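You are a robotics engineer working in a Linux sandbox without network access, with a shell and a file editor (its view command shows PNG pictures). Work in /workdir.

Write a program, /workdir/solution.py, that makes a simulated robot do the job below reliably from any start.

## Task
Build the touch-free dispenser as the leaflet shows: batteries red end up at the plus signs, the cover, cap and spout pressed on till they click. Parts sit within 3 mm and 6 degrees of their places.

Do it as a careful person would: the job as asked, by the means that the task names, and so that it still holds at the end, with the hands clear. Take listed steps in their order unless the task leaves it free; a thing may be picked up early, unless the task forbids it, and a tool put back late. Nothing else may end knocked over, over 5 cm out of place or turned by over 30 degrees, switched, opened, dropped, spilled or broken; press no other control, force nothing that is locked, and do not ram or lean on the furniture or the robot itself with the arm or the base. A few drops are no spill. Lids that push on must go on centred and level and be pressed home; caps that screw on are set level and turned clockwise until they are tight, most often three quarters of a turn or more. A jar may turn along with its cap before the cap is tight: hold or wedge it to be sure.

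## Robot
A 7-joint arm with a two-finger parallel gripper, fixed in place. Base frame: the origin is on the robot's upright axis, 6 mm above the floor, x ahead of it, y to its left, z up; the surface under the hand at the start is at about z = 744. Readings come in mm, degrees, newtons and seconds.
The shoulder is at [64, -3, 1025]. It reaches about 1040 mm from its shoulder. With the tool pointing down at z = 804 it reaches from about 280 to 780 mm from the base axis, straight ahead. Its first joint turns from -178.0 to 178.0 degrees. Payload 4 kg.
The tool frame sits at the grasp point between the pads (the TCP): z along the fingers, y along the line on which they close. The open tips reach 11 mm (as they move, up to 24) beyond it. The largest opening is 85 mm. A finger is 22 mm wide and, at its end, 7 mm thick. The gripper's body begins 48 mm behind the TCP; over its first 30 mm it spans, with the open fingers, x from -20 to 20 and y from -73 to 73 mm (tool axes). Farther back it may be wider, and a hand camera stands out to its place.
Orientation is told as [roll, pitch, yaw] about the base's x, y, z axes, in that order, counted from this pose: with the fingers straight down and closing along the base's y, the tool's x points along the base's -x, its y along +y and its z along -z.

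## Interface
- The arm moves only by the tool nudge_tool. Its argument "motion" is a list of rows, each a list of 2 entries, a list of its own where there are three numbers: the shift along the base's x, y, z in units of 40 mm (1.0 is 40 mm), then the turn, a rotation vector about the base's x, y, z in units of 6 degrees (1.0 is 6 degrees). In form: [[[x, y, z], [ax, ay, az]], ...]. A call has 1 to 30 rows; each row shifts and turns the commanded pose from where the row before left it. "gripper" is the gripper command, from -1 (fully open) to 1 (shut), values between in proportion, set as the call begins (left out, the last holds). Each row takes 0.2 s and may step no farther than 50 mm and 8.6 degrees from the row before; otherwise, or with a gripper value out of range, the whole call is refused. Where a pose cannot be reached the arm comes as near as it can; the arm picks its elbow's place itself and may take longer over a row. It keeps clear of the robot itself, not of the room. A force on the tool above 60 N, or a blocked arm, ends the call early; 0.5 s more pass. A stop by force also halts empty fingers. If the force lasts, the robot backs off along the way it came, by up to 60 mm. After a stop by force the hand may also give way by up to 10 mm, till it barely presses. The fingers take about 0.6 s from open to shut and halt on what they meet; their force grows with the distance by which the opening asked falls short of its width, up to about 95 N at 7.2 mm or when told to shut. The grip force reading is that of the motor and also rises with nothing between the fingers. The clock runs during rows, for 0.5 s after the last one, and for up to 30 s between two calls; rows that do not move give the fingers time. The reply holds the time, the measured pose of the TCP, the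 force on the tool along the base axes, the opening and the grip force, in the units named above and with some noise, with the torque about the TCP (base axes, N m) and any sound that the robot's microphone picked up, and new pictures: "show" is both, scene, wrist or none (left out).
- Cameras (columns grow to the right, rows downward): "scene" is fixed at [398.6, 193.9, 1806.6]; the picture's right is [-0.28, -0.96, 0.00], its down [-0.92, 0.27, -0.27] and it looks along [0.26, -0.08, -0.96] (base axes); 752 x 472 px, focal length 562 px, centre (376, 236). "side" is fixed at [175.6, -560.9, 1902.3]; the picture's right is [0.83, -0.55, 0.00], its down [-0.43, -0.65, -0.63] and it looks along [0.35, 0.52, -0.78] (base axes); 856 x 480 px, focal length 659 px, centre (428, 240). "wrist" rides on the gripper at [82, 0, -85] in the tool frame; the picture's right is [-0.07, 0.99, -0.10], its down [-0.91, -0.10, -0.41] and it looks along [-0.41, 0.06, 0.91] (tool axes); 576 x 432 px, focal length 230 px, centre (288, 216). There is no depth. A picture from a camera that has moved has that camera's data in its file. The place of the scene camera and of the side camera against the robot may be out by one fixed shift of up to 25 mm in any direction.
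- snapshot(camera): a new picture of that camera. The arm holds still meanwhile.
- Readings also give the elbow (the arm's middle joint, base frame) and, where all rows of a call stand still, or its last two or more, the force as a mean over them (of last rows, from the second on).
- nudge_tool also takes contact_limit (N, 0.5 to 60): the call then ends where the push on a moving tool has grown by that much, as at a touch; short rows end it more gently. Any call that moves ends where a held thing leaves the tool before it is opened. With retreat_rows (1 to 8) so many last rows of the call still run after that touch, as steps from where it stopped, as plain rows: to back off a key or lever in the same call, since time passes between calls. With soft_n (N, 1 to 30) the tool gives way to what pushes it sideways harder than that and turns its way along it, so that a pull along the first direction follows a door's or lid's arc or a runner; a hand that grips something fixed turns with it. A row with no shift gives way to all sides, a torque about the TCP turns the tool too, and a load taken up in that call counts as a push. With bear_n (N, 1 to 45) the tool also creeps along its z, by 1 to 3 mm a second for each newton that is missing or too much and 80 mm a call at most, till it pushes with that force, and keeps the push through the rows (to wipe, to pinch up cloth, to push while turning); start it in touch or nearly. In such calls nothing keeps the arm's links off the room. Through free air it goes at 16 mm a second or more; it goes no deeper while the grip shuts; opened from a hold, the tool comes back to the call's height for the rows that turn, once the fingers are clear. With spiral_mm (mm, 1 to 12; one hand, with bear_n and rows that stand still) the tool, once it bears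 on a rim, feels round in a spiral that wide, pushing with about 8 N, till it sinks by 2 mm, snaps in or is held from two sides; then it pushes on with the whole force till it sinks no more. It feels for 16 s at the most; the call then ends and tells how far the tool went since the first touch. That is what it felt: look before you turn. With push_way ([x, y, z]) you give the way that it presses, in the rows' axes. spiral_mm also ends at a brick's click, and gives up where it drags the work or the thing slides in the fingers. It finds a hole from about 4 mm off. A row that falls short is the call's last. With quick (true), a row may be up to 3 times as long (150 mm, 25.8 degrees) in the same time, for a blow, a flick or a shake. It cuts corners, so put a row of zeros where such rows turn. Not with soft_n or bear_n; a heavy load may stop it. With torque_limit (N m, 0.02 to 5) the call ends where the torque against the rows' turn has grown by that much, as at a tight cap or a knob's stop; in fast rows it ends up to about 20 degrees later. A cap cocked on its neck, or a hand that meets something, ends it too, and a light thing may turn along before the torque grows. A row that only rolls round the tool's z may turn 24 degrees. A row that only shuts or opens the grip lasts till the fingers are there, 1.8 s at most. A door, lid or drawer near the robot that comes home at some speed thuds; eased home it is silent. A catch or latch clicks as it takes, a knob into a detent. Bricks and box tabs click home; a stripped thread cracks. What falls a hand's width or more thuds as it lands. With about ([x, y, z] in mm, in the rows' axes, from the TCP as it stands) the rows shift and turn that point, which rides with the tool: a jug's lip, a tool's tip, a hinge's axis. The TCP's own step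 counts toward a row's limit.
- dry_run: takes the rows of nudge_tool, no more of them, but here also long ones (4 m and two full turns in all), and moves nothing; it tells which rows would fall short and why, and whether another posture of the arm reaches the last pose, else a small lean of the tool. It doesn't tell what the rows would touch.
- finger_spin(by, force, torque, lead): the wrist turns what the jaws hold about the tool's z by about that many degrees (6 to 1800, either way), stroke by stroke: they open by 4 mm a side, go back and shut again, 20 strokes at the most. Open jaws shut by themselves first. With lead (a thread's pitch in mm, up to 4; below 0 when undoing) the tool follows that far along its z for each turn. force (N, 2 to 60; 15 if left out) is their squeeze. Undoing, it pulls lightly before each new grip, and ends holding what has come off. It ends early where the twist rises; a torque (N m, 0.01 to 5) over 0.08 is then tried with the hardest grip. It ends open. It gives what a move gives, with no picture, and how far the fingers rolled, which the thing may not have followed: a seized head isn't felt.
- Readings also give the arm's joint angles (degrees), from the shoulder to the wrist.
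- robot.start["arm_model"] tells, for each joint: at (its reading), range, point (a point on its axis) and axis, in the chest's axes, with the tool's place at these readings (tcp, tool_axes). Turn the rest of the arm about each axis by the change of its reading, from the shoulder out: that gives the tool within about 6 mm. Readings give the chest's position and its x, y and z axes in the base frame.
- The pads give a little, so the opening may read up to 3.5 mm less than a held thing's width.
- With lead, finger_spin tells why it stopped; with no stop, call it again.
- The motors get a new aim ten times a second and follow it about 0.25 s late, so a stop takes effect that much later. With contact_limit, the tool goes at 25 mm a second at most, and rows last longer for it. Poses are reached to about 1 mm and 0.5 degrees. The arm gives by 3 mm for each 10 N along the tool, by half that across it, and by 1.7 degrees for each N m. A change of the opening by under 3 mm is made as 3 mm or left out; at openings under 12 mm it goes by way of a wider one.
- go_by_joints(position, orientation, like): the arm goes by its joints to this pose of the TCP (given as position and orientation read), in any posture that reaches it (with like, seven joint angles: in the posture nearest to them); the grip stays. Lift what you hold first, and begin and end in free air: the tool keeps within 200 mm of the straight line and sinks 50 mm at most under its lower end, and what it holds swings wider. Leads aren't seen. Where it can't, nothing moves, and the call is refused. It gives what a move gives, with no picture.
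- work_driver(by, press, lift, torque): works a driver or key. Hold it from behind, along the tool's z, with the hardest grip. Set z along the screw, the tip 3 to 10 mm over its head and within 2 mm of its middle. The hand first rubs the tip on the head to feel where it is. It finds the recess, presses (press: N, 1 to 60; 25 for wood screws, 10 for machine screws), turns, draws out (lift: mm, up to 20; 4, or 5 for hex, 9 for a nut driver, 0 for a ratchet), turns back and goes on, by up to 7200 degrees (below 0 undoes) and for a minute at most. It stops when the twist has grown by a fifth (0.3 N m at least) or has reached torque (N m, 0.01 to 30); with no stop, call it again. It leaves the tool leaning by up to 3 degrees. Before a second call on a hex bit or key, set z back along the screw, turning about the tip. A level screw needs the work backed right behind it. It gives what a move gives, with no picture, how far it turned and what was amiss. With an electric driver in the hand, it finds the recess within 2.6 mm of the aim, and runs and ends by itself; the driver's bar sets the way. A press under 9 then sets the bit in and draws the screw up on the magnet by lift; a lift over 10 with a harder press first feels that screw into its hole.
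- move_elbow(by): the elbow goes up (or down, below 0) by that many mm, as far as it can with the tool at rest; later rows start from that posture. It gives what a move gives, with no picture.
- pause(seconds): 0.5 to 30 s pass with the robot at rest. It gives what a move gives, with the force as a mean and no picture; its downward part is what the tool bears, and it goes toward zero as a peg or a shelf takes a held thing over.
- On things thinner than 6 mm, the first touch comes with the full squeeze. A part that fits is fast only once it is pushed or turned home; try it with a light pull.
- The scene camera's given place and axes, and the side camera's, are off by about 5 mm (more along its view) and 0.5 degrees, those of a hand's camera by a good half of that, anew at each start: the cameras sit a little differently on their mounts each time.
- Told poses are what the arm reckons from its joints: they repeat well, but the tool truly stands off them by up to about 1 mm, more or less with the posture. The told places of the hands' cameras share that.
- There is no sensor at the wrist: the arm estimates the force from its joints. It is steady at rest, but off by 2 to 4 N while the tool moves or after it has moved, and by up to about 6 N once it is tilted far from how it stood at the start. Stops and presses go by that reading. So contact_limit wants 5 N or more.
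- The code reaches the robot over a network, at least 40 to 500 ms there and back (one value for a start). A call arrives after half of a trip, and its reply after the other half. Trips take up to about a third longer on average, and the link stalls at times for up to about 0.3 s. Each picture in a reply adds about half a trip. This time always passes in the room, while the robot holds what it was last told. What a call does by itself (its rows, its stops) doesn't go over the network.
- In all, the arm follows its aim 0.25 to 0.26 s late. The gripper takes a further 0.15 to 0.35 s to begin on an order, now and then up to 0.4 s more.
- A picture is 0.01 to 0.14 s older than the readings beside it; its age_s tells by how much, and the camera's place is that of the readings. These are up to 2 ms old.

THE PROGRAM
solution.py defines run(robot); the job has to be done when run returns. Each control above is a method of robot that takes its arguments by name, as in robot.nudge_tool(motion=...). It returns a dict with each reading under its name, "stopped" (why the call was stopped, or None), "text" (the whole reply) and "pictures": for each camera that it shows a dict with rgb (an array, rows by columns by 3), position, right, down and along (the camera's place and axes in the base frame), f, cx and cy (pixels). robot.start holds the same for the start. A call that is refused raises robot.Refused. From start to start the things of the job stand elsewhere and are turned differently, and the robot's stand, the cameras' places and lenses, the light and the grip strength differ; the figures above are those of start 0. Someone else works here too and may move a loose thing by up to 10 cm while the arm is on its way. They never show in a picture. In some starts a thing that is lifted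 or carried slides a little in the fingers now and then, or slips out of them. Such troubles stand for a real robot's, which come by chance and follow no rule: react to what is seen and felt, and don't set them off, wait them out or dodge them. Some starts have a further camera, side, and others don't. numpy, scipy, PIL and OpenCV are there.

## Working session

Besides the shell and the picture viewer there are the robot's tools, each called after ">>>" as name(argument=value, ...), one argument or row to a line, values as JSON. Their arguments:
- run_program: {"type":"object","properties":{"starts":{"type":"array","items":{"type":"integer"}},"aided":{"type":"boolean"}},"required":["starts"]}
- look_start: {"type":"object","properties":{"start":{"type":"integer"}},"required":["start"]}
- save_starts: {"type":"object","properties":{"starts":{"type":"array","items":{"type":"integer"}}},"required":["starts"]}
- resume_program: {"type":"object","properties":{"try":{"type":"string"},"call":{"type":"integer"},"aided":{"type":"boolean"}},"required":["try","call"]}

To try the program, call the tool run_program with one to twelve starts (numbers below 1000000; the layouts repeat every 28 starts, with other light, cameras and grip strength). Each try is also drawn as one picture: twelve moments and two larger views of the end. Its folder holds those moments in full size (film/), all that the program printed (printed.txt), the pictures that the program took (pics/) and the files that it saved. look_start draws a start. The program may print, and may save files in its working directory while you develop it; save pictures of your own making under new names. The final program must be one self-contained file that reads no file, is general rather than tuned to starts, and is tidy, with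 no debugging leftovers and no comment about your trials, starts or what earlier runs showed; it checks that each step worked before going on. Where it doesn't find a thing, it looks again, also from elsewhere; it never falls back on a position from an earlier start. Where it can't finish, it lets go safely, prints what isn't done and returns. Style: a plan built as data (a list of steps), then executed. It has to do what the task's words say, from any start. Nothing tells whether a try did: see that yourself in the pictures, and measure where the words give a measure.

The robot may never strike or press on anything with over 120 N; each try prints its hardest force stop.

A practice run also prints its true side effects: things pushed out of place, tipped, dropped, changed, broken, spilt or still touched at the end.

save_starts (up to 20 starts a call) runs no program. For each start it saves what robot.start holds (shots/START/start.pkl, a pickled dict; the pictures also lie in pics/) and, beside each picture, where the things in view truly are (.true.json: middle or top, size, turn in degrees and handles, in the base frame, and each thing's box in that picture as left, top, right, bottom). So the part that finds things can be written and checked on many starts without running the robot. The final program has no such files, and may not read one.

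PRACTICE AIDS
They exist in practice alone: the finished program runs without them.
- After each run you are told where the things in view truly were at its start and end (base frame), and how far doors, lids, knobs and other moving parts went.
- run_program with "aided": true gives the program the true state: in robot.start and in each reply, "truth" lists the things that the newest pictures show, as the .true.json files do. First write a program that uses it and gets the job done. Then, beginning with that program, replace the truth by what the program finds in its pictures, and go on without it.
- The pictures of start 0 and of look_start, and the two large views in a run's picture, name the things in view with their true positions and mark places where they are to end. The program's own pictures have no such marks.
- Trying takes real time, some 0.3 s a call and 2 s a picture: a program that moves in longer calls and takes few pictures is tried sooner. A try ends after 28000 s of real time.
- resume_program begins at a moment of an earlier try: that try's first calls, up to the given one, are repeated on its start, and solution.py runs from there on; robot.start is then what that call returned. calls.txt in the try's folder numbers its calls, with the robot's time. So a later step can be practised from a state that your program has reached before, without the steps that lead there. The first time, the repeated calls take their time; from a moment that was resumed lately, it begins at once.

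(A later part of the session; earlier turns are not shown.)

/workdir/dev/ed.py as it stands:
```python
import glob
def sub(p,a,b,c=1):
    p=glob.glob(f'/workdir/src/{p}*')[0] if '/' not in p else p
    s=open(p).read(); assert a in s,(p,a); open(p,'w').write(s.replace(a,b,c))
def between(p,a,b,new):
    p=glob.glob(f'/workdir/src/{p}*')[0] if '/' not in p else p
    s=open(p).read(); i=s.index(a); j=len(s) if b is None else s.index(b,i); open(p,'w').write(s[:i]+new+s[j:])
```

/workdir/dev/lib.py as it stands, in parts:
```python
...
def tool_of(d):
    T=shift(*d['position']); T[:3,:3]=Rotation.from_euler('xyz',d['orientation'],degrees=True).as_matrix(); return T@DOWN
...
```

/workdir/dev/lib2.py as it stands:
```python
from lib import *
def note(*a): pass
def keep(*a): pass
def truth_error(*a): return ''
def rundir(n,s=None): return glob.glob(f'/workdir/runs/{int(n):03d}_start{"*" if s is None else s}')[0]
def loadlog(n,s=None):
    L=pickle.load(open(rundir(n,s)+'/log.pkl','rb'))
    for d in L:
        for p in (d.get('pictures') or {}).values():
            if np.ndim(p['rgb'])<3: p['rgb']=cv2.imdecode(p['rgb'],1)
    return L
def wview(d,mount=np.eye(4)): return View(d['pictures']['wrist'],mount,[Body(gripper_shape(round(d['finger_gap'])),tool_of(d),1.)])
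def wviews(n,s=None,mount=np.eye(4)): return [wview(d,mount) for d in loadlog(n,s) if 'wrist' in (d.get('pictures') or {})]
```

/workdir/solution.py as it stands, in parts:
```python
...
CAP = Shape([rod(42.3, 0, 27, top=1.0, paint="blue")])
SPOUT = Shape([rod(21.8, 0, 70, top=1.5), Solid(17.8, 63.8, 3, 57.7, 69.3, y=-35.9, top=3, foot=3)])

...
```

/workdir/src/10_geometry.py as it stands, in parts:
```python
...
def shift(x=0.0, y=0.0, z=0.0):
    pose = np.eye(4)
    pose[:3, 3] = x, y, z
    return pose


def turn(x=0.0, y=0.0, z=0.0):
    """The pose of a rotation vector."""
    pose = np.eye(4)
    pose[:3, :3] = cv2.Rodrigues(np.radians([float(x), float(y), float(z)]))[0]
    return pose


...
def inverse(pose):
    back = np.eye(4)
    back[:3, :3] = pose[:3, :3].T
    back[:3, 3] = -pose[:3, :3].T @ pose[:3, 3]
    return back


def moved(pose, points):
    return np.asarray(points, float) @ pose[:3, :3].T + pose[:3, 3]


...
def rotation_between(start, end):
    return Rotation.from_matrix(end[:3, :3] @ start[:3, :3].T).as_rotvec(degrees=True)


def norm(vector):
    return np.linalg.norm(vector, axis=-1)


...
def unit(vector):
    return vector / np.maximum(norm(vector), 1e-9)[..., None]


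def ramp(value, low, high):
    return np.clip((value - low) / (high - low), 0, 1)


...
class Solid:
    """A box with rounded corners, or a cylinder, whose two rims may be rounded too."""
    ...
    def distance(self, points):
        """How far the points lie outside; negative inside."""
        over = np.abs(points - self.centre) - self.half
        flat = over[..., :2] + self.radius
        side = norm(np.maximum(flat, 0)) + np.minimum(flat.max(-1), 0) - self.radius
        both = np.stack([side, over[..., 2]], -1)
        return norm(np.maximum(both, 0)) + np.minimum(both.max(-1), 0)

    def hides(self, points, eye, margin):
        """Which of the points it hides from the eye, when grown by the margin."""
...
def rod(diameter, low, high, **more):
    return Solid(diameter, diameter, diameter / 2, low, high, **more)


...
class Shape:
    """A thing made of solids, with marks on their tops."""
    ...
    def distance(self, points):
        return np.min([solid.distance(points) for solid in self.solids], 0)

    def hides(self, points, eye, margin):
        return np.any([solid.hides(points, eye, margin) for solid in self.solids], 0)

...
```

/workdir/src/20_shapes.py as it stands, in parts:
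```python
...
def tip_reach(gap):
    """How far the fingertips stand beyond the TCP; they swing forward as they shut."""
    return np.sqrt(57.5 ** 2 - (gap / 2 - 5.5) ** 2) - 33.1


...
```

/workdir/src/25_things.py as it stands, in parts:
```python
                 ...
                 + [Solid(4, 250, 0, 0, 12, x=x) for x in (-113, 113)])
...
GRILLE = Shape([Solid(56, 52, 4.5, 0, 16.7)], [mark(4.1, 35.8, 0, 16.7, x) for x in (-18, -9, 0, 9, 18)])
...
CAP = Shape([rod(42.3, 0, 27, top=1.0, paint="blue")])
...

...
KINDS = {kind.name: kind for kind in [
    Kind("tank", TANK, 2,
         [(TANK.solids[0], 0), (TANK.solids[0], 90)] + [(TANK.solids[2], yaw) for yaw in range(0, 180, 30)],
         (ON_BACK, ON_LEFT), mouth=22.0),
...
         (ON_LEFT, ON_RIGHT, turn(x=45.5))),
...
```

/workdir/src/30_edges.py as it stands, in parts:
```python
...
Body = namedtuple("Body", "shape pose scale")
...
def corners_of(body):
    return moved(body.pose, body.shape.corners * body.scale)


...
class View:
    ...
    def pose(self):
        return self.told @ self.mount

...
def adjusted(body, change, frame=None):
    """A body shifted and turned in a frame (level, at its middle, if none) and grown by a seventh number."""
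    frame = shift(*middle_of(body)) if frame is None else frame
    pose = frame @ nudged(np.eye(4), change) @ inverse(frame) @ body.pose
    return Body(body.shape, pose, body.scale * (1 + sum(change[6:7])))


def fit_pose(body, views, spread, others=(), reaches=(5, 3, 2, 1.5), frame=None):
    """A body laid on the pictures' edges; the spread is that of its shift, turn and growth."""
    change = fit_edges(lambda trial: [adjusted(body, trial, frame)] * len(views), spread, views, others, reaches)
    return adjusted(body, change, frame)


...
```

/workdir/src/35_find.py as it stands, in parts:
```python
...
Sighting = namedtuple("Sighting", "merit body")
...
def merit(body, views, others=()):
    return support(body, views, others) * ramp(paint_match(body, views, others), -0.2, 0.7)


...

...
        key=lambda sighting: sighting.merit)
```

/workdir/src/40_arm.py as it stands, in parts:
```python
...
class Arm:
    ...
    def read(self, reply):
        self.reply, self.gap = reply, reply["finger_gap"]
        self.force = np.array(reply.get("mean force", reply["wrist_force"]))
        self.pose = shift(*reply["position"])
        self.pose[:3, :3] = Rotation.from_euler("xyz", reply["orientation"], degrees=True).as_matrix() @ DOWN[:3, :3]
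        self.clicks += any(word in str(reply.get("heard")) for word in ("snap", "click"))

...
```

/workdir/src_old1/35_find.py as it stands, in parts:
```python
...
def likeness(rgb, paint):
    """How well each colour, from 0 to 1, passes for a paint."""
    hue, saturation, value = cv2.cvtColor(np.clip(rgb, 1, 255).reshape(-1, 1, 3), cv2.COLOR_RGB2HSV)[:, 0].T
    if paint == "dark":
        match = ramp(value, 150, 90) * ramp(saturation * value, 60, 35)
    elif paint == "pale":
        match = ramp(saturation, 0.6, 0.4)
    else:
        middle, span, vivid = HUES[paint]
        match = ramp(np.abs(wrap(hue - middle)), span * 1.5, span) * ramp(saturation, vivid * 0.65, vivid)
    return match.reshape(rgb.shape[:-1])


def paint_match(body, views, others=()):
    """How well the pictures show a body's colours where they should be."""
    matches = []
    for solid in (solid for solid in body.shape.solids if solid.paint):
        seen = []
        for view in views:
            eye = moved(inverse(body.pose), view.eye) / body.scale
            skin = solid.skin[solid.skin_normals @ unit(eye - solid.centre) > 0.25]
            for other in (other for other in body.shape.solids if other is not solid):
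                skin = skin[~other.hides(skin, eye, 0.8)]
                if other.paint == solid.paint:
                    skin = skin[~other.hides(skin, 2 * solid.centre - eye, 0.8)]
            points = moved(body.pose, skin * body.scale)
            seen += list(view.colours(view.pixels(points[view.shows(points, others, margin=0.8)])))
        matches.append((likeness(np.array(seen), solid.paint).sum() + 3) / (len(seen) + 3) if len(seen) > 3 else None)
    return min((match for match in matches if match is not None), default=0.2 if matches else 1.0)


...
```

```bash
cd /workdir && PYTHONPATH=dev python - <<'E'
from ed import *
between('25','BATTERY = Shape','COVER =','''BATTERY = Shape([rod(13.8, 0, 3.1), rod(13.8, 3.1, 37.1, paint="green"), rod(13.8, 37.1, 49.2, paint="red"),
                 rod(5.3, 49.2, 50.7)])
''')
between('25','PUMP = Shape','GRILLE =','''PUMP = Shape([Solid(31.7, 27.8, 2.6, 0, 59.9, top=2.3, foot=2.3, paint="orange"),
              Solid(5.6, 4.6, 0.3, 0, 58.6, y=-15.6), rod(10, 59.9, 73.1, top=0.8)])
''')
sub('25','SPOUT = Shape([rod(21.8,','SPOUT = Shape([rod(22,')
sub('35','''    elif paint == "pale":
        match = ramp(saturation, 0.6, 0.4)
''','')
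sub('35','''                if other.paint == solid.paint:
                    skin = skin[~other.hides(skin, 2 * solid.centre - eye, 0.8)]
''','')
open('src/35_find.py','a').write('''

def find_held(guess, tool, gap, views):
    """Sightings of a part between the pads: as it was gripped, and as it may have slid down and swung since."""
    skin = moved(inverse(tool) @ guess.pose, np.vstack([solid.skin for solid in guess.shape.solids]) * guess.scale)
    contact = skin[np.argsort(Solid(22, gap, 0, -15, tip_reach(gap)).distance(skin).clip(0) - abs(skin[:, 1]))[:12]]
    down = unit(np.cross(tool[:3, 1], np.cross((0, 0, -1), tool[:3, 1])))
    pads = shift(*moved(tool, contact.mean(0) * (1, 0, 1)))
    pads[:3, :3] = np.c_[np.cross(tool[:3, 1], down), tool[:3, 1], down]
    firm = fit_pose(guess, views, (0.3, 0.3, 0.2, 0.4, 0.4, 0.5), reaches=(2.5, 1.5), frame=pads)
    slid = [fit_pose(adjusted(firm, (0, 0, slide, 0, swing, 0), pads), views, (0.15, 0.3, 2, 0.5, 2, 0.5),
                     reaches=(4, 2.5, 1.5), frame=pads)
            for slide, swing in itertools.product(range(0, 20, 3), (0, -5, 5, -11, 11))]
    return Sighting(merit(firm, views), firm), max(
        (Sighting(merit(body, views) - norm(rotation_between(firm.pose, body.pose)) / 100, body) for body in slid),
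        key=lambda sighting: sighting.merit)
''')
E
cat > dev/c11.py <<'E'
from lib2 import *
import re
rng=np.random.default_rng(0); part=int(sys.argv[1])
for n,s in [(n,s) for n,S in ((13,(0,15)),(16,(1,2,5,8,13,15,21,23))) for s in S][part::2]:
    L=loadlog(n,s); K=pickle.load(open(rundir(n,s)+'/kept.pkl','rb')); N=open(rundir(n,s)+'/notes.txt').read().split('\n')
    first=[l for a,l in zip(N,N[1:]) if ' grip ' in a and re.match(r'\d+: (held|SLID)',l)]
    for l in first:
        i=int(l.split(':')[0]); _,name,pose,k,m=[x for x in K if x[0]==i][0]; name=name[0]
        t,r=[np.array(x.split(),float) for x in re.findall(r' \[(.*?)\]',l)[:2]]; tool=tool_of(L[i]); pads=tool@shift(z=15)
        guess=Body(KINDS[name].shape,pads@inverse(shift(*t)@turn(*r))@inverse(pads)@pose,k); v=[wview(L[i],m)]
        a,b=find_held(guess,tool,L[i]['finger_gap'],v)
        sl=rng.uniform(2,8); g2=guess._replace(pose=shift(z=sl)@guess.pose); c,d=find_held(g2,tool,L[i]['finger_gap'],v)
        err=lambda x:norm(corners_of(x.body)-corners_of(guess)).max()
        print(n,s,i,name+'v'*int(pose[2,2]<0),*np.round([a.merit,b.merit,err(a),err(b),sl,c.merit,d.merit,err(d)],2),flush=True)
E
cat > dev/c12.py <<'E'
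import numpy as np
R=[l.split() for f in ('v/o1.txt','v/o2.txt') for l in open(f)]
for k in sorted({r[3] for r in R}):
    A=np.array([r[4:] for r in R if r[3]==k],float)
    print(k,len(A),'firm',np.percentile(A[:,0],[0,50]).round(2),'err',np.percentile(A[:,2],[50,100]).round(1),'gain',np.sort(A[:,1]-A[:,0])[-3:].round(2),'| slid gain',np.sort(A[:,6]-A[:,5])[[0,1,len(A)//2]].round(2),'err',np.sort(A[:,7])[[len(A)//2,-2,-1]])
for r in R:
    a=np.array(r[4:],float)
    if a[1]-a[0]>.1 or a[7]>2.5: print(*r)
E
export OMP_NUM_THREADS=1; time (python dev/c11.py 0 > v/o1.txt 2>&1 &  python dev/c11.py 1 > v/o2.txt 2>&1; wait); python dev/c12.py
```

```text
battery 21 firm [0.55 0.78] err [0.3 0.8] gain [0.09 0.1  0.13] | slid gain [0.03 0.08 0.4 ] err [1.24 2.22 2.39]
batteryv 23 firm [0.33 0.66] err [0.4 0.9] gain [0.15 0.16 0.34] | slid gain [0.05 0.08 0.31] err [2.03 4.12 4.25]
cap 6 firm [0.79 0.85] err [0.4 0.7] gain [0.06 0.1  0.13] | slid gain [0.2  0.39 0.57] err [1.08 1.24 1.31]
cover 8 firm [0.56 0.74] err [0.4 0.7] gain [0.06 0.08 0.2 ] | slid gain [0.12 0.17 0.2 ] err [1.98 3.68 3.86]
grille 9 firm [0.38 0.82] err [0.6 1. ] gain [0.05 0.07 0.56] | slid gain [0.22 0.31 0.46] err [1.32 3.41 3.95]
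pump 8 firm [0.56 0.68] err [0.4 0.7] gain [0.12 0.21 0.25] | slid gain [0.3  0.31 0.35] err [1.82 3.08 4.34]
spout 6 firm [0.5  0.64] err [0.6 1.2] gain [0.26 0.32 0.33] | slid gain [0.26 0.32 0.35] err [2.3  2.51 2.65]
strainer 7 firm [0.83 0.84] err [0.4 0.7] gain [0.03 0.04 0.07] | slid gain [0.39 0.4  0.46] err [0.89 1.17 1.35]
tank 7 firm [0.25 0.71] err [1.1 1.4] gain [0.06 0.11 0.52] | slid gain [0.26 0.29 0.34] err [ 1.8   2.3  15.74]
13 0 107 cover 0.67 0.7 0.36 2.42 6.88 0.33 0.69 3.68
13 0 188 tank 0.68 0.79 0.88 2.23 6.38 0.37 0.74 1.8
16 1 87 batteryv 0.45 0.79 0.8 2.05 6.38 0.5 0.82 3.5
16 1 143 pump 0.66 0.77 0.33 1.62 7.18 0.35 0.74 1.64
16 1 186 grille 0.38 0.94 0.55 3.54 5.25 0.4 0.99 3.95
16 1 261 tank 0.25 0.77 0.99 16.02 4.54 0.27 0.74 15.74
16 1 349 spout 0.5 0.82 0.72 2.68 6.02 0.54 0.86 2.51
16 13 141 batteryv 0.63 0.79 0.86 2.45 4.33 0.5 0.81 2.33
16 21 111 batteryv 0.71 0.86 0.51 2.02 5.57 0.19 0.84 2.03
16 21 161 pump 0.56 0.81 0.4 4.41 4.35 0.48 0.83 4.34
16 21 229 grille 0.76 0.8 0.89 3.23 7.34 0.5 0.81 3.41
16 21 287 cap 0.82 0.95 0.46 1.51 2.5 0.58 0.97 1.24
16 21 314 spout 0.51 0.84 0.4 2.58 7.0 0.45 0.89 2.65
13 15 50 batteryv 0.39 0.41 0.44 0.59 3.62 0.33 0.41 4.06
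13 15 85 batteryv 0.33 0.4 0.65 1.8 2.1 0.36 0.41 2.71
13 15 138 pump 0.62 0.83 0.49 2.42 7.48 0.38 0.83 1.8
13 15 263 spout 0.55 0.81 1.15 2.05 6.9 0.5 0.82 2.3
16 2 48 batteryv 0.69 0.73 0.51 2.33 7.14 0.31 0.74 2.94
16 2 85 batteryv 0.69 0.79 0.16 0.82 6.38 0.3 0.78 1.83
16 2 106 cover 0.76 0.96 0.62 1.71 3.05 0.81 0.98 1.98
16 2 127 pump 0.72 0.84 0.35 3.62 7.18 0.54 0.89 3.08
16 15 190 batteryv 0.66 0.77 0.39 0.97 2.81 0.6 0.77 0.93
16 15 236 cover 0.56 0.64 0.18 1.67 5.15 0.46 0.63 3.86
16 23 30 battery 0.75 0.88 0.33 0.63 3.93 0.49 0.9 1.46
16 23 51 batteryv 0.63 0.66 0.18 0.91 5.57 0.32 0.69 4.12
16 23 128 batteryv 0.59 0.61 0.29 1.56 4.35 0.54 0.7 4.25
real	1m6.040s
user	2m4.502s
sys	0m0.640s
```

```bash
cd /workdir && ls && wc -l src/*.py dev/hooks.py && cat mk.sh && cat src/00* src/10_geometry.py 2>/dev/null
```

```text
dev
mk.sh
pics
runs
shots
solution.py
src
src_old1
start0
v
  199 src/10_geometry.py
   31 src/20_shapes.py
   91 src/25_things.py
  170 src/30_edges.py
  134 src/35_find.py
  190 src/40_arm.py
  126 src/45_grips.py
  266 src/50_bench.py
  310 src/60_build.py
   42 dev/hooks.py
 1559 total
#!/bin/sh
cd /workdir
if [ "$1" = final ]; then cat src/*.py | grep -v '#dev$' > solution.py; else cat src/*.py dev/hooks.py $1 > solution.py; fi
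python -c "import ast;ast.parse(open('solution.py').read())"; wc -l solution.py
"""Builds the touch-free dispenser in the order of its leaflet.

The parts are found by fitting their known shapes to the edges in the wrist
camera's pictures. Lengths are in mm, angles in degrees, forces in N; a pose is
a 4 x 4 matrix in the robot's base frame unless its name says otherwise.
"""
import functools
import itertools
from collections import namedtuple
from dataclasses import dataclass

import cv2
import numpy as np
from scipy.spatial.transform import Rotation


# ------------------------------------------------------------------ geometry

def shift(x=0.0, y=0.0, z=0.0):
    pose = np.eye(4)
    pose[:3, 3] = x, y, z
    return pose


def turn(x=0.0, y=0.0, z=0.0):
    """The pose of a rotation vector."""
    pose = np.eye(4)
    pose[:3, :3] = cv2.Rodrigues(np.radians([float(x), float(y), float(z)]))[0]
    return pose


def upright(x, y, z, yaw=0.0):
    return shift(x, y, z) @ turn(z=yaw)


def inverse(pose):
    back = np.eye(4)
    back[:3, :3] = pose[:3, :3].T
    back[:3, 3] = -pose[:3, :3].T @ pose[:3, 3]
    return back


def moved(pose, points):
    return np.asarray(points, float) @ pose[:3, :3].T + pose[:3, 3]


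def placed(pose, point):
    """The same attitude at another point."""
    return shift(*(np.asarray(point) - pose[:3, 3])) @ pose


def about(point, rotation):
    """A rotation about a point."""
    return shift(*point) @ rotation @ shift(*-np.asarray(point))


def rotation_between(start, end):
    return Rotation.from_matrix(end[:3, :3] @ start[:3, :3].T).as_rotvec(degrees=True)


def norm(vector):
    return np.linalg.norm(vector, axis=-1)


def dot(one, other):
    return (np.asarray(one) * other).sum(-1)


def unit(vector):
    return vector / np.maximum(norm(vector), 1e-9)[..., None]


def ramp(value, low, high):
    return np.clip((value - low) / (high - low), 0, 1)


def wrap(angle, period=360.0):
    return (angle + period / 2) % period - period / 2


def heading(vector):
    return np.degrees(np.arctan2(vector[..., 1], vector[..., 0]))


def angle_between(one, other):
    return np.degrees(np.arccos(np.clip(dot(one, other), -1, 1)))


def outline(width, depth, radius):
    """The corners of a rounded rectangle, counter-clockwise."""
    steps = 8 if min(width, depth) <= 2 * radius + 1e-6 else 4
    corners = []
    for quarter, signs in enumerate([(1, 1), (-1, 1), (-1, -1), (1, -1)]):
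        angles = (quarter + np.linspace(0, 1, steps + 1)) * np.pi / 2
        centre = np.maximum([width / 2 - radius, depth / 2 - radius], 1e-3) * signs
        corners.append(centre + max(radius, 1e-2) * np.c_[np.cos(angles), np.sin(angles)])
    return np.vstack(corners)


def edge_samples(starts, ends, one_face, other_face):
    """Rows of point, direction, the two faces' normals and length along the given edges."""
    lengths = norm(ends - starts)
    counts = np.ceil(lengths / 2.5 - 0.04).astype(int)
    edge = np.repeat(np.arange(len(counts)), counts)
    along = np.concatenate([(np.arange(count) + 0.5) / max(count, 1) for count in counts])
    points = starts[edge] + along[:, None] * (ends - starts)[edge]
    return np.c_[points, unit(ends - starts)[edge], one_face[edge], other_face[edge],
                 lengths[edge] / counts[edge]]


def mark(width, depth, radius, z, x=0.0, y=0.0):
    """The edge samples of an opening or a label in a top face."""
    ring = outline(width, depth, radius) + (x, y)
    ring = np.c_[ring, np.full(len(ring), z)]
    up = np.tile([0.0, 0.0, 1.0], (len(ring), 1))
    return edge_samples(ring, np.roll(ring, -1, 0), up, 0 * up)


class Solid:
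    """A box with rounded corners, or a cylinder, whose two rims may be rounded too."""

    def __init__(self, width, depth, radius, low, high, x=0.0, y=0.0, top=0.0, foot=0.0, paint=None):
        arc = np.radians([0, 30, 60, 90])
        rings = [(foot - foot * np.sin(a), low + foot - foot * np.cos(a)) for a in (arc if foot else [0])]
        rings += [(top - top * np.cos(a), high - top + top * np.sin(a)) for a in (arc if top else [0])]
        here = np.array([np.insert(outline(width - 2 * inset, depth - 2 * inset, radius - inset) + (x, y), 2, z, 1)
                         for inset, z in rings])
        onward = np.roll(here, -1, 1)
        sides = unit(np.cross(unit(onward - here)[1:] + unit(onward - here)[:-1], here[1:] - here[:-1]))
        up = np.tile([0.0, 0.0, 1.0], (1, here.shape[1], 1))
        faces = np.concatenate([-up, sides, up])
        edges = [(here, onward, faces[:-1], faces[1:]), (here[:-1], here[1:], sides, np.roll(sides, 1, 1))]
        if 0 < top < 2.5:
            edges.append((here[-3:-1].mean(0), onward[-3:-1].mean(0), sides[-4], 0 * up))
        self.edges = np.vstack([edge_samples(*(part.reshape(-1, 3) for part in kind)) for kind in edges])
        self.normals = np.unique(faces.reshape(-1, 3).round(3), axis=0)
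        self.offsets = (here.reshape(-1, 3) @ self.normals.T).max(0)
        self.centre = np.array([x, y, (low + high) / 2])
        self.half = np.array([width, depth, high - low]) / 2
        self.radius, self.paint, self.corners = radius, paint, here.reshape(-1, 3)
        rim = mark(width, depth, radius, 0)[::2]
        walls = [rim[:, :3] + self.half * (0, 0, level) for level in np.linspace(-0.8, 0.8, 7)]
        ends = [rim[:, :3] * size + self.half * (0, 0, side) for side in (1, -1) for size in (0.35, 0.7)]
        self.skin = self.centre + np.vstack(walls + ends)
        self.skin_normals = np.vstack([np.cross(rim[:, 3:6], (0, 0, 1))] * len(walls)
                                      + [np.sign(end * (0, 0, 1)) for end in ends])

    def distance(self, points):
        """How far the points lie outside; negative inside."""
        over = np.abs(points - self.centre) - self.half
        flat = over[..., :2] + self.radius
        side = norm(np.maximum(flat, 0)) + np.minimum(flat.max(-1), 0) - self.radius
        both = np.stack([side, over[..., 2]], -1)
        return norm(np.maximum(both, 0)) + np.minimum(both.max(-1), 0)

    def hides(self, points, eye, margin):
        """Which of the points it hides from the eye, when grown by the margin."""
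        rays = eye - points
        near = norm(np.cross(unit(rays), self.centre - eye)) < norm(self.half) + abs(margin)
        room = self.offsets + margin - points[near] @ self.normals.T
        rate = rays[near] @ self.normals.T + 1e-9
        enter = np.where(rate < 0, room / rate, 0).max(1, initial=0)
        leave = np.where(rate > 0, room / rate, 1).min(1, initial=1)
        near[near] = enter < leave
        return near


def rod(diameter, low, high, **more):
    return Solid(diameter, diameter, diameter / 2, low, high, **more)


def ring(diameter, z, x=0.0, y=0.0):
    return mark(diameter, diameter, diameter / 2, z, x, y)


class Shape:
    """A thing made of solids, with marks on their tops."""

    def __init__(self, solids, marks=()):
        self.solids = solids
        features = [solid.edges for solid in solids] + list(marks)
        self.edges = np.vstack([np.insert(edges, 13, number, 1) for number, edges in enumerate(features)])
        self.corners = np.vstack([solid.corners for solid in solids])
        self.middle, self.height = (self.corners.min(0) + self.corners.max(0)) / 2, self.corners[:, 2].max()

    def distance(self, points):
        return np.min([solid.distance(points) for solid in self.solids], 0)

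    def hides(self, points, eye, margin):
        return np.any([solid.hides(points, eye, margin) for solid in self.solids], 0)

    def edges_seen_from(self, eye):
        """The samples of its silhouette, sharp edges and marks that an eye sees."""
        rays = eye - self.edges[:, :3]
        one, other = self.edges[:, 6:9], self.edges[:, 9:12]
        sees_one, sees_other = (rays * one).sum(1) > 0, (rays * other).sum(1) > 0
        sharp = (one * other).sum(1) < 0.5
        edges = self.edges[(sees_one != sees_other) | (sharp & sees_one)]
        return edges[~self.hides(edges[:, :3] + 0.3 * unit(edges[:, 6:9] + edges[:, 9:12]), eye, 0.0)]
```

```bash
cd /workdir && cat src/20_shapes.py src/25_things.py
```

```text
# ------------------------------------------------------------------ the hand

FULLY_OPEN = 85.0
DOWN = turn(y=180)


def tip_reach(gap):
    """How far the fingertips stand beyond the TCP; they swing forward as they shut."""
    return np.sqrt(57.5 ** 2 - (gap / 2 - 5.5) ** 2) - 33.1


@functools.cache
def gripper_shape(gap):
    """The gripper in the tool's frame, at a whole number of mm."""
    tip, half = tip_reach(gap), gap / 2
    swing = turn(x=41.2 - np.degrees(np.arcsin((half - 4.9) / 57.1)))
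    outer_link = np.linspace((half + 25.2, tip - 51), moved(swing, (0, 31.5, -4.1))[1:] + (30.6, -83), 5)
    inner_link = np.linspace((half + 7.6, tip - 46), (12.7, -77), 6)
    finger = [(22, half, half + 7, tip - 38, tip), (16, half + 7, half + 13.5, tip - 44, tip - 6),
              (27, half + 8, half + 28, tip - 58, tip - 44.5)]
    finger += [(27, y - 14, y + 7, z - 8, z + 4) for y, z in outer_link]
    finger += [(37, y - 6.5, y + 6.5, z - 8, z + 6.5) for y, z in inner_link]
    palm = Solid(40, 80, 15, -105, -48, top=14)
    return Shape([Solid(width, outer - inner, 0.5, low, high, y=side * (inner + outer) / 2)
                  for width, inner, outer, low, high in finger for side in (1, -1)] + [palm])


WRIST = Shape([rod(78, -150, -103), rod(92, -300, -150), Solid(36, 32, 2, -122, -90, x=88),
               Solid(28, 32, 2, -126, -86, x=-45), Solid(50, 100, 10, -175, -145, x=55)])


# ---------------------------------------------------------------- the things

# Nominal sizes; the whole kit is larger or smaller by one factor, which is measured.
# The base's y runs from its drip tray to its batteries.
ROUGH_FLOOR = 748.0
DECK, PLINTH, TRAY_FLOOR, PEG = 58.0, 14.4, 4.0, 13.0
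WELLS, WELL_Y, SIGN_Y = (-27.0, -9.0, 9.0, 27.0), 53.1, 39.1
TANK_Y, PUMP_Y, GRILLE_Y = 5.1, -44.9, -103.9

BASE = Shape(
    [Solid(90.3, 140.3, 11, PLINTH, DECK), Solid(91.5, 210.7, 11.6, 0, PLINTH, y=-34.4, paint="dark")],
    [ring(15, DECK, x, WELL_Y) for x in WELLS] + [mark(13.1, 8.9, 0, DECK, x, SIGN_Y) for x in WELLS]
    + [mark(57.2, 51.1, 0, DECK, y=TANK_Y), mark(33.1, 29.1, 0, DECK, y=PUMP_Y),
       mark(57.3, 53.2, 0, PLINTH, y=GRILLE_Y)])
TRAY = Shape([Solid(230, 250, 12, 0, TRAY_FLOOR), Solid(132, 30, 4.5, TRAY_FLOOR, 26, x=-29, y=-85)],
             [mark(230.3, 250.4, 12, 11.5)])
TRAY_RIM = Shape([Solid(230, 4, 0, 0, 12, y=y) for y in (-123, 123)]
                 + [Solid(4, 250, 0, 0, 12, x=x) for x in (-113, 113)])
BATTERY = Shape([rod(13.8, 0, 3.1), rod(13.8, 3.1, 37.1, paint="green"), rod(13.8, 37.1, 49.2, paint="red"),
                 rod(5.3, 49.2, 50.7)])
COVER = Shape([Solid(79.8, 22.9, 4.3, 0, 14.4, top=2.4, paint="dark")])
PUMP = Shape([Solid(31.7, 27.8, 2.6, 0, 59.9, top=2.3, foot=2.3, paint="orange"),
              Solid(5.6, 4.6, 0.3, 0, 58.6, y=-15.6), rod(10, 59.9, 73.1, top=0.8)])
GRILLE = Shape([Solid(56, 52, 4.5, 0, 16.7)], [mark(4.1, 35.8, 0, 16.7, x) for x in (-18, -9, 0, 9, 18)])
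TANK = Shape([Solid(56, 50, 7.5, 0, 83), Solid(56, 49.8, 7, 83, 85.5, top=0.8, paint="blue"), rod(36.3, 85.5, 99.1)],
             [ring(30.2, 99.1)])
STRAINER = Shape([rod(28.6, 0, 30, foot=3.5), rod(35.4, 30, 31.5), rod(28.8, 31.5, 39.8)],
                 [ring(23.4, 39.8)])
CAP = Shape([rod(42.3, 0, 27, top=1.0, paint="blue")])
SPOUT = Shape([rod(22, 0, 70, top=1.5), Solid(17.8, 63.8, 3, 57.7, 69.3, y=-35.9, top=3, foot=3)])

# A kind of part looks alike in so many turns about its z. Each of its holds is a solid that the pads
# may squeeze, with the yaw at which they then close along y. Its stances are the attitudes in which
# it stands on the tray, its falls those in which it may lie. Fingertips that press it must span its mouth.
UPRIGHT, UPSIDE_DOWN = np.eye(4), turn(x=180)
ON_BACK, ON_LEFT, ON_RIGHT = turn(x=-90), turn(y=-90), turn(y=90)
ROUND = 24


@dataclass(frozen=True, eq=False)
class Kind:
    name: str
    shape: Shape
    turns: int
    holds: list
    falls: tuple
    stances: tuple = (UPRIGHT,)
    mouth: float = 0.0

    def sweep(self, attitude):
        """Through how many degrees of yaw it looks different, in an attitude."""
        if abs(attitude[2, 2]) < 0.9:
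            return 360
        return 0 if self.turns == ROUND else 360 // self.turns


KINDS = {kind.name: kind for kind in [
    Kind("tank", TANK, 2,
         [(TANK.solids[0], 0), (TANK.solids[0], 90)] + [(TANK.solids[2], yaw) for yaw in range(0, 180, 30)],
         (ON_BACK, ON_LEFT), mouth=22.0),
    Kind("spout", SPOUT, 1, [(SPOUT.solids[0], 90), (SPOUT.solids[0], 0), (SPOUT.solids[1], 90)],
         (ON_LEFT, ON_RIGHT, turn(x=45.5))),
    Kind("pump", PUMP, 1, [(PUMP.solids[0], 90)], (ON_BACK, ON_LEFT, ON_RIGHT)),
    Kind("cap", CAP, ROUND, [(CAP.solids[0], 0)], (ON_BACK,)),
    Kind("strainer", STRAINER, ROUND, [(STRAINER.solids[2], 0), (STRAINER.solids[0], 0)],
         (turn(x=-83), UPSIDE_DOWN), mouth=14.0),
    Kind("grille", GRILLE, 2, [(GRILLE.solids[0], 0), (GRILLE.solids[0], 90)], (ON_BACK, ON_LEFT)),
    Kind("cover", COVER, 2, [(COVER.solids[0], 0)], (ON_BACK,)),
    Kind("battery", BATTERY, ROUND, [(rod(13.9, 0.5, 49), 0)], (ON_BACK,), (UPRIGHT, UPSIDE_DOWN))]}

# A step takes a part to its seat, a pose in the base's frame. Over the last `stroke` mm the part
# is guided by what it goes into or onto.
Step = namedtuple("Step", "name kind seat stroke clicks")


def plan_for(plus_signs):
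    """The leaflet's steps, given which battery wells bear a plus sign."""
    red_down = about(BATTERY.middle, turn(x=180))
    return [
        *(Step(f"battery {number + 1}", KINDS["battery"],
               shift(x, WELL_Y, 18) @ (np.eye(4) if plus else red_down), 40, False)
          for number, (x, plus) in enumerate(zip(WELLS, plus_signs))),
        Step("cover", KINDS["cover"], shift(0, WELL_Y, DECK), 11, True),
        Step("pump", KINDS["pump"], shift(0, PUMP_Y, 22), 36, False),
        Step("grille", KINDS["grille"], shift(0, GRILLE_Y, 7), 7.5, False),
        Step("tank", KINDS["tank"], shift(0, TANK_Y, 34), 24, False),
        Step("strainer", KINDS["strainer"], shift(0, TANK_Y, 102.8), 30, False),
        Step("cap", KINDS["cap"], shift(0, TANK_Y, 119.5), 23, True),
        Step("spout", KINDS["spout"], shift(0, PUMP_Y, 82), 13, True)]
```

```bash
cd /workdir && cat src/30_edges.py src/35_find.py
```

```text
# ------------------------------------------------------- fitting shapes to edges

Body = namedtuple("Body", "shape pose scale")
Trace = namedtuple("Trace", "points features weights pixels normals")


def middle_of(body):
    return moved(body.pose, body.shape.middle * body.scale)


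def corners_of(body):
    return moved(body.pose, body.shape.corners * body.scale)


def resting(shape, scale, point, attitude):
    """A body that rests in an attitude with its middle over a point of a level surface."""
    body = Body(shape, placed(attitude, (0, 0, 0)), scale)
    return body._replace(pose=placed(attitude, point - np.r_[middle_of(body)[:2], corners_of(body)[:, 2].min()]))


class View:
    """A picture with its camera's pose and the bodies that ride along in front of that camera."""

    def __init__(self, picture, mount=np.eye(4), riders=()):
        self.rgb = np.asarray(picture["rgb"])
        self.smooth = cv2.GaussianBlur(self.rgb.astype(np.float32), (0, 0), 0.6)
        self.focal = picture["f"]
        self.centre = np.array([picture["cx"], picture["cy"]]) - 0.5
        self.told = shift(*picture["position"])
        self.told[:3, :3] = np.c_[picture["right"], picture["down"], picture["along"]]
        self.mount, self.riders = mount, list(riders)

    @property
    def pose(self):
        return self.told @ self.mount

    @property
    def eye(self):
        return self.pose[:3, 3]

    def image_of(self, local):
        return self.centre + self.focal * local[..., :2] / np.maximum(local[..., 2:], 1.0)

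    def pixels(self, points):
        return self.image_of(moved(inverse(self.pose), points))

    def on_level(self, pixels, z):
        """Where the pixels' rays meet a level plane."""
        flat = (np.asarray(pixels, float) - self.centre) / self.focal
        rays = np.insert(flat, 2, 1.0, -1) @ self.pose[:3, :3].T
        return self.eye + rays * (z - self.eye[2]) / np.minimum(rays[..., 2:], -1e-3)

    def frames(self, pixels, border=4):
        size = np.array(self.rgb.shape[1::-1])
        return ((pixels > border) & (pixels < size - 1 - border)).all(-1)

    def shows(self, points, others=(), margin=-0.3):
        """Which points are in the picture and hidden neither by the riders nor by other bodies."""
        shown = self.frames(self.pixels(points))
        for bodies, growth in ((self.riders, margin + 0.8), (others, margin)):
            for shape, pose, scale in bodies:
                local = moved(inverse(pose), np.vstack([points[shown], self.eye])) / scale
                shown[shown] = ~shape.hides(local[:-1], local[-1], growth)
        return shown

    def colours(self, pixels):
        if pixels.size == 0:
            return np.zeros(pixels.shape[:-1] + (3,), np.float32)
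        grid = pixels.astype(np.float32).reshape(len(pixels), -1, 2)
        colours = cv2.remap(self.smooth, grid, None, cv2.INTER_CUBIC, borderMode=cv2.BORDER_REPLICATE)
        return colours.reshape(pixels.shape[:-1] + (3,))

    def trace(self, body, others=()):
        """The edge samples of a body that should show in this picture."""
        edges = body.shape.edges_seen_from(moved(inverse(body.pose), self.eye) / body.scale)
        edges = edges[self.shows(moved(body.pose, edges[:, :3] * body.scale), others)]
        pixels, onward = (self.pixels(moved(body.pose, (edges[:, :3] + step * edges[:, 3:6]) * body.scale))
                          for step in (0.0, 0.1))
        weights = np.minimum(edges[:, 12] * norm(onward - pixels) / 0.4, 1.0)
        return Trace(edges[:, :3], edges[:, 13].astype(int), weights, pixels, unit(onward - pixels)[:, ::-1] * (1, -1))

    def edge_offsets(self, trace, reach):
        """For each sample, how many pixels along its normal an edge lies, and how clear it is."""
        steps = np.arange(-reach - 1.0, reach + 1.01, 0.25)
        line = trace.pixels[:, None] + steps[:, None] * trace.normals[:, None]
        beside = trace.normals[:, None, ::-1] * (1, -1)
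        profile = sum(self.colours(line + side * beside) for side in (-1.2, 0.0, 1.2)) / 3
        rise = norm(profile[:, 6:] - profile[:, :-6])
        before, here, after, steps = rise[:, :-2], rise[:, 1:-1], rise[:, 2:], steps[4:-4]
        merit = np.where((here >= before) & (here > after), here / (here + 25) * np.exp(-(steps / reach) ** 2 / 2), 0)
        best = np.arange(len(merit)), merit.argmax(1)
        fine = (before - after)[best] / np.minimum((before + after - 2 * here)[best], -1e-6) / 8
        clear = np.clip((here[best] - 2.5) / 7, 0, 1) * (merit[best] > 0)
        return steps[best[1]] + np.clip(fine, -0.2, 0.2), clear


def support(body, views, others=(), within=0.9):
    """The share of a body's edges that show where they should; small features count nearly as much as large."""
    found, expected = np.zeros((2, int(body.shape.edges[-1, 13]) + 1))
    for view in views:
        trace = view.trace(body, others)
        offsets, clear = view.edge_offsets(trace, within + 0.6)
        np.add.at(found, trace.features, trace.weights * clear * (np.abs(offsets) < within))
        np.add.at(expected, trace.features, trace.weights)
    return (found / (expected + 15)).sum() / max((expected / (expected + 15)).sum(), 0.8)


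def fit_edges(bodies_at, spread, views, others, reaches, guides=None):
    """The parameters, about 0 within their spread, that lay the bodies' edges on the pictures'.

    bodies_at(parameters) gives one body for each view. The edges are first sought at the guides, if any.
    """
    spread = np.asarray(spread, float)
    values = np.zeros(len(spread))
    cameras = [inverse(view.pose) for view in views]
    for reach in reaches:
        traces = [view.trace(body, others) for view, body in zip(views, guides or bodies_at(values * spread))]
        guides = None
        found = [view.edge_offsets(trace, reach) for view, trace in zip(views, traces)]
        offsets = np.concatenate([offset for offset, _ in found])
        trust = np.concatenate([trace.weights * clear for trace, (_, clear) in zip(traces, found)])

        def misses(trial):
            return np.concatenate([
                ((view.image_of(moved(camera @ body.pose, trace.points * body.scale)) - trace.pixels)
                 * trace.normals).sum(1)
                for view, camera, trace, body in zip(views, cameras, traces, bodies_at(trial * spread))]) - offsets

        miss = misses(values)
        slopes = np.stack([(misses(values + 0.01 * step) - miss) / 0.01 for step in np.eye(len(values))], 1)
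        change = np.zeros(len(values))
        for width in np.geomspace(reach, max(reach / 5, 0.4), 6):
            weights = trust / (1 + ((miss + slopes @ change) / width) ** 2)
            change = -np.linalg.solve((slopes.T * weights) @ slopes + np.eye(len(values)),
                                      slopes.T @ (weights * miss) + values)
        values += change
    return values * spread


def nudged(pose, change, pivot=None):
    """A pose after a turn about a pivot (its own origin if none) and a shift."""
    return shift(*change[:3]) @ about(pose[:3, 3] if pivot is None else pivot, turn(*change[3:6])) @ pose


def adjusted(body, change, frame=None):
    """A body shifted and turned in a frame (level, at its middle, if none) and grown by a seventh number."""
    frame = shift(*middle_of(body)) if frame is None else frame
    pose = frame @ nudged(np.eye(4), change) @ inverse(frame) @ body.pose
    return Body(body.shape, pose, body.scale * (1 + sum(change[6:7])))


def fit_pose(body, views, spread, others=(), reaches=(5, 3, 2, 1.5), frame=None):
    """A body laid on the pictures' edges; the spread is that of its shift, turn and growth."""
    change = fit_edges(lambda trial: [adjusted(body, trial, frame)] * len(views), spread, views, others, reaches)
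    return adjusted(body, change, frame)


def fit_mount(guides, views):
    """A body and the wrist camera's seat on the hand, fitted together; the guides are the body in each view."""
    body = guides[0]

    def bodies_at(trial):
        fitted, back = adjusted(body, trial[6:]), inverse(nudged(np.eye(4), trial))
        return [fitted._replace(pose=view.pose @ back @ inverse(view.pose) @ fitted.pose) for view in views]

    spread = (3, 3, 3, 0.4, 0.4, 0.4, 8, 8, 12, 0.05, 0.05, 2, 0.05)
    change = fit_edges(bodies_at, spread, views, (), (3, 4, 3, 2, 1.5, 1.5), guides)
    return adjusted(body, change[6:]), views[0].mount @ nudged(np.eye(4), change)


# ------------------------------------------------------------ finding things

Sighting = namedtuple("Sighting", "merit body")
HUES = {"red": (6, 14, 0.45), "orange": (24, 14, 0.52), "green": (135, 50, 0.18), "blue": (218, 22, 0.32)}


def likeness(rgb, paint):
    """How well each colour, from 0 to 1, passes for a paint."""
    hue, saturation, value = cv2.cvtColor(np.clip(rgb, 1, 255).reshape(-1, 1, 3), cv2.COLOR_RGB2HSV)[:, 0].T
    if paint == "dark":
        match = ramp(value, 150, 90) * ramp(saturation * value, 60, 35)
    else:
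        middle, span, vivid = HUES[paint]
        match = ramp(np.abs(wrap(hue - middle)), span * 1.5, span) * ramp(saturation, vivid * 0.65, vivid)
    return match.reshape(rgb.shape[:-1])


def paint_match(body, views, others=()):
    """How well the pictures show a body's colours where they should be."""
    matches = []
    for solid in (solid for solid in body.shape.solids if solid.paint):
        seen = []
        for view in views:
            eye = moved(inverse(body.pose), view.eye) / body.scale
            skin = solid.skin[solid.skin_normals @ unit(eye - solid.centre) > 0.25]
            for other in (other for other in body.shape.solids if other is not solid):
                skin = skin[~other.hides(skin, eye, 0.8)]
            points = moved(body.pose, skin * body.scale)
            seen += list(view.colours(view.pixels(points[view.shows(points, others, margin=0.8)])))
        matches.append((likeness(np.array(seen), solid.paint).sum() + 3) / (len(seen) + 3) if len(seen) > 3 else None)
    return min((match for match in matches if match is not None), default=0.2 if matches else 1.0)


def merit(body, views, others=()):
    return support(body, views, others) * ramp(paint_match(body, views, others), -0.2, 0.7)


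def level_grid(centre, cell, count):
    line = (np.arange(count) - count // 2) * cell
    return centre + np.dstack(list(np.meshgrid(line, line)) + [np.zeros((count, count))])


def bare_surface(view, points, mostly_bare):
    """Which points of a grid show neither an edge nor another colour than most of the given ones."""
    shown = view.shows(points.reshape(-1, 3), margin=3).reshape(points.shape[:2])
    image = cv2.GaussianBlur(np.log(view.colours(view.pixels(points)).clip(0) + 25), (0, 0), 1.5)
    slope = np.hypot(*(norm(cv2.Sobel(image, cv2.CV_32F, dx, 1 - dx, scale=0.125)) for dx in (1, 0)))
    unlike = image - np.median(image[shown & mostly_bare], 0)
    return shown & (slope < 0.12) & (unlike.std(-1) < 0.085) & (np.abs(unlike.mean(-1)) < 0.55)


def plan_view(views, centre, cell, count, paint):
    """The pictures laid on a level plane: maps of their edges' direction and of a paint."""
    points = level_grid(centre, cell, count)
    total, seen = np.zeros((count, count, 3), np.float32), np.zeros((count, count, 1), np.float32)
    for view in views:
        sparse = points[::6, ::6]
        shown = view.shows(sparse.reshape(-1, 3)).reshape(sparse.shape[:2])
        shown = cv2.resize(shown.astype(np.float32), (count, count))[..., None]
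        image = cv2.GaussianBlur(view.colours(view.pixels(points)), (0, 0), 0.7)
        gx, gy = (cv2.Sobel(image, cv2.CV_32F, dx, 1 - dx, scale=0.125) for dx in (1, 0))
        energy = (gx * gx + gy * gy).sum(-1) + 16.0
        colour = likeness(image, paint) if paint else 0 * energy
        total += shown * np.dstack([(gx * gx - gy * gy).sum(-1) / energy, 2 * (gx * gy).sum(-1) / energy, colour])
        seen += shown
    return total / (seen + 0.3)


def top_edges(body):
    """The edge samples that a body shows from above at its most telling height, and its paint there."""
    edges = body.shape.edges_seen_from(moved(inverse(body.pose), middle_of(body) + (0, 0, 400)) / body.scale)
    points, directions = moved(body.pose, edges[:, :3] * body.scale), edges[:, 3:6] @ body.pose[:3, :3].T
    level = np.abs(points[:, None, 2] - points[:, 2]) < 2.5
    keep = level[(level @ edges[:, 12]).argmax()]
    paints = [body.shape.solids[int(number)].paint for number in edges[keep, 13] if number < len(body.shape.solids)]
    return points[keep], directions[keep], edges[keep, 12], max(paints, key=paints.count, default=None)


def likely_places(body, views, radius, sweep, cell, number):
    """The best matches of a body's top when slid by up to radius and turned through sweep degrees."""
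    points, directions, lengths, paint = top_edges(body)
    pivot = (points.min(0) + points.max(0)) / 2
    extent = int(norm(points - pivot).max() / cell) + 2
    room = int(radius / cell)
    maps = plan_view(views, pivot, cell, 2 * (room + extent) + 1, paint)
    turns = int(np.radians(sweep) * extent / 2.5) + 1
    peaks = []
    for yaw in ((np.arange(turns) + 0.5) / turns - 0.5) * sweep:
        cells = np.rint(moved(turn(z=yaw), points - pivot)[:, :2] / cell).astype(np.int32) + extent
        angles = 2 * np.radians(heading(directions) + yaw + 90)
        stencil = np.zeros((2 * extent + 1, 2 * extent + 1, 3), np.float32)
        cv2.fillConvexPoly(stencil, cv2.convexHull(cells), (0, 0, 1))
        stencil *= 0.5 / stencil.sum()
        np.add.at(stencil, (cells[:, 1], cells[:, 0]),
                  np.c_[np.cos(angles), np.sin(angles), 0 * angles] * lengths[:, None] / lengths.sum())
        scores = cv2.matchTemplate(maps, stencil, cv2.TM_CCORR)
        for _ in range(number):
            _, score, _, spot = cv2.minMaxLoc(scores)
            peaks.append((score, (np.array(spot) - room) * cell, yaw))
            cv2.circle(scores, spot, 5, -1, -1)
    best = []
    for score, slide, yaw in sorted(peaks, key=lambda peak: -peak[0]):
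        if len(best) < number and all(norm(slide - other) > 6 * cell or abs(wrap(yaw - angle)) > 30
                                      for other, angle in best):
            best.append((slide, yaw))
    return [body._replace(pose=shift(*slide) @ about(pivot, turn(z=yaw)) @ body.pose) for slide, yaw in best]


def find(guesses, views, radius, sweep, spread, others=(), cell=1.0, number=5):
    """Sightings of a thing round the guessed bodies, the best first."""
    sightings = []
    for guess in guesses:
        for body in likely_places(guess, views, radius, sweep, cell, number):
            body = fit_pose(body, views, spread, others, (4, 2.5, 1.5))
            sightings.append(Sighting(merit(body, views, others), body))
    return sorted(sightings, key=lambda sighting: -sighting.merit)


def find_held(guess, tool, gap, views):
    """Sightings of a part between the pads: as it was gripped, and as it may have slid down and swung since."""
    skin = moved(inverse(tool) @ guess.pose, np.vstack([solid.skin for solid in guess.shape.solids]) * guess.scale)
    contact = skin[np.argsort(Solid(22, gap, 0, -15, tip_reach(gap)).distance(skin).clip(0) - abs(skin[:, 1]))[:12]]
    down = unit(np.cross(tool[:3, 1], np.cross((0, 0, -1), tool[:3, 1])))
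    pads = shift(*moved(tool, contact.mean(0) * (1, 0, 1)))
    pads[:3, :3] = np.c_[np.cross(tool[:3, 1], down), tool[:3, 1], down]
    firm = fit_pose(guess, views, (0.3, 0.3, 0.2, 0.4, 0.4, 0.5), reaches=(2.5, 1.5), frame=pads)
    slid = [fit_pose(adjusted(firm, (0, 0, slide, 0, swing, 0), pads), views, (0.15, 0.3, 2, 0.5, 2, 0.5),
                     reaches=(4, 2.5, 1.5), frame=pads)
            for slide, swing in itertools.product(range(0, 20, 3), (0, -5, 5, -11, 11))]
    return Sighting(merit(firm, views), firm), max(
        (Sighting(merit(body, views) - norm(rotation_between(firm.pose, body.pose)) / 100, body) for body in slid),
        key=lambda sighting: sighting.merit)
```

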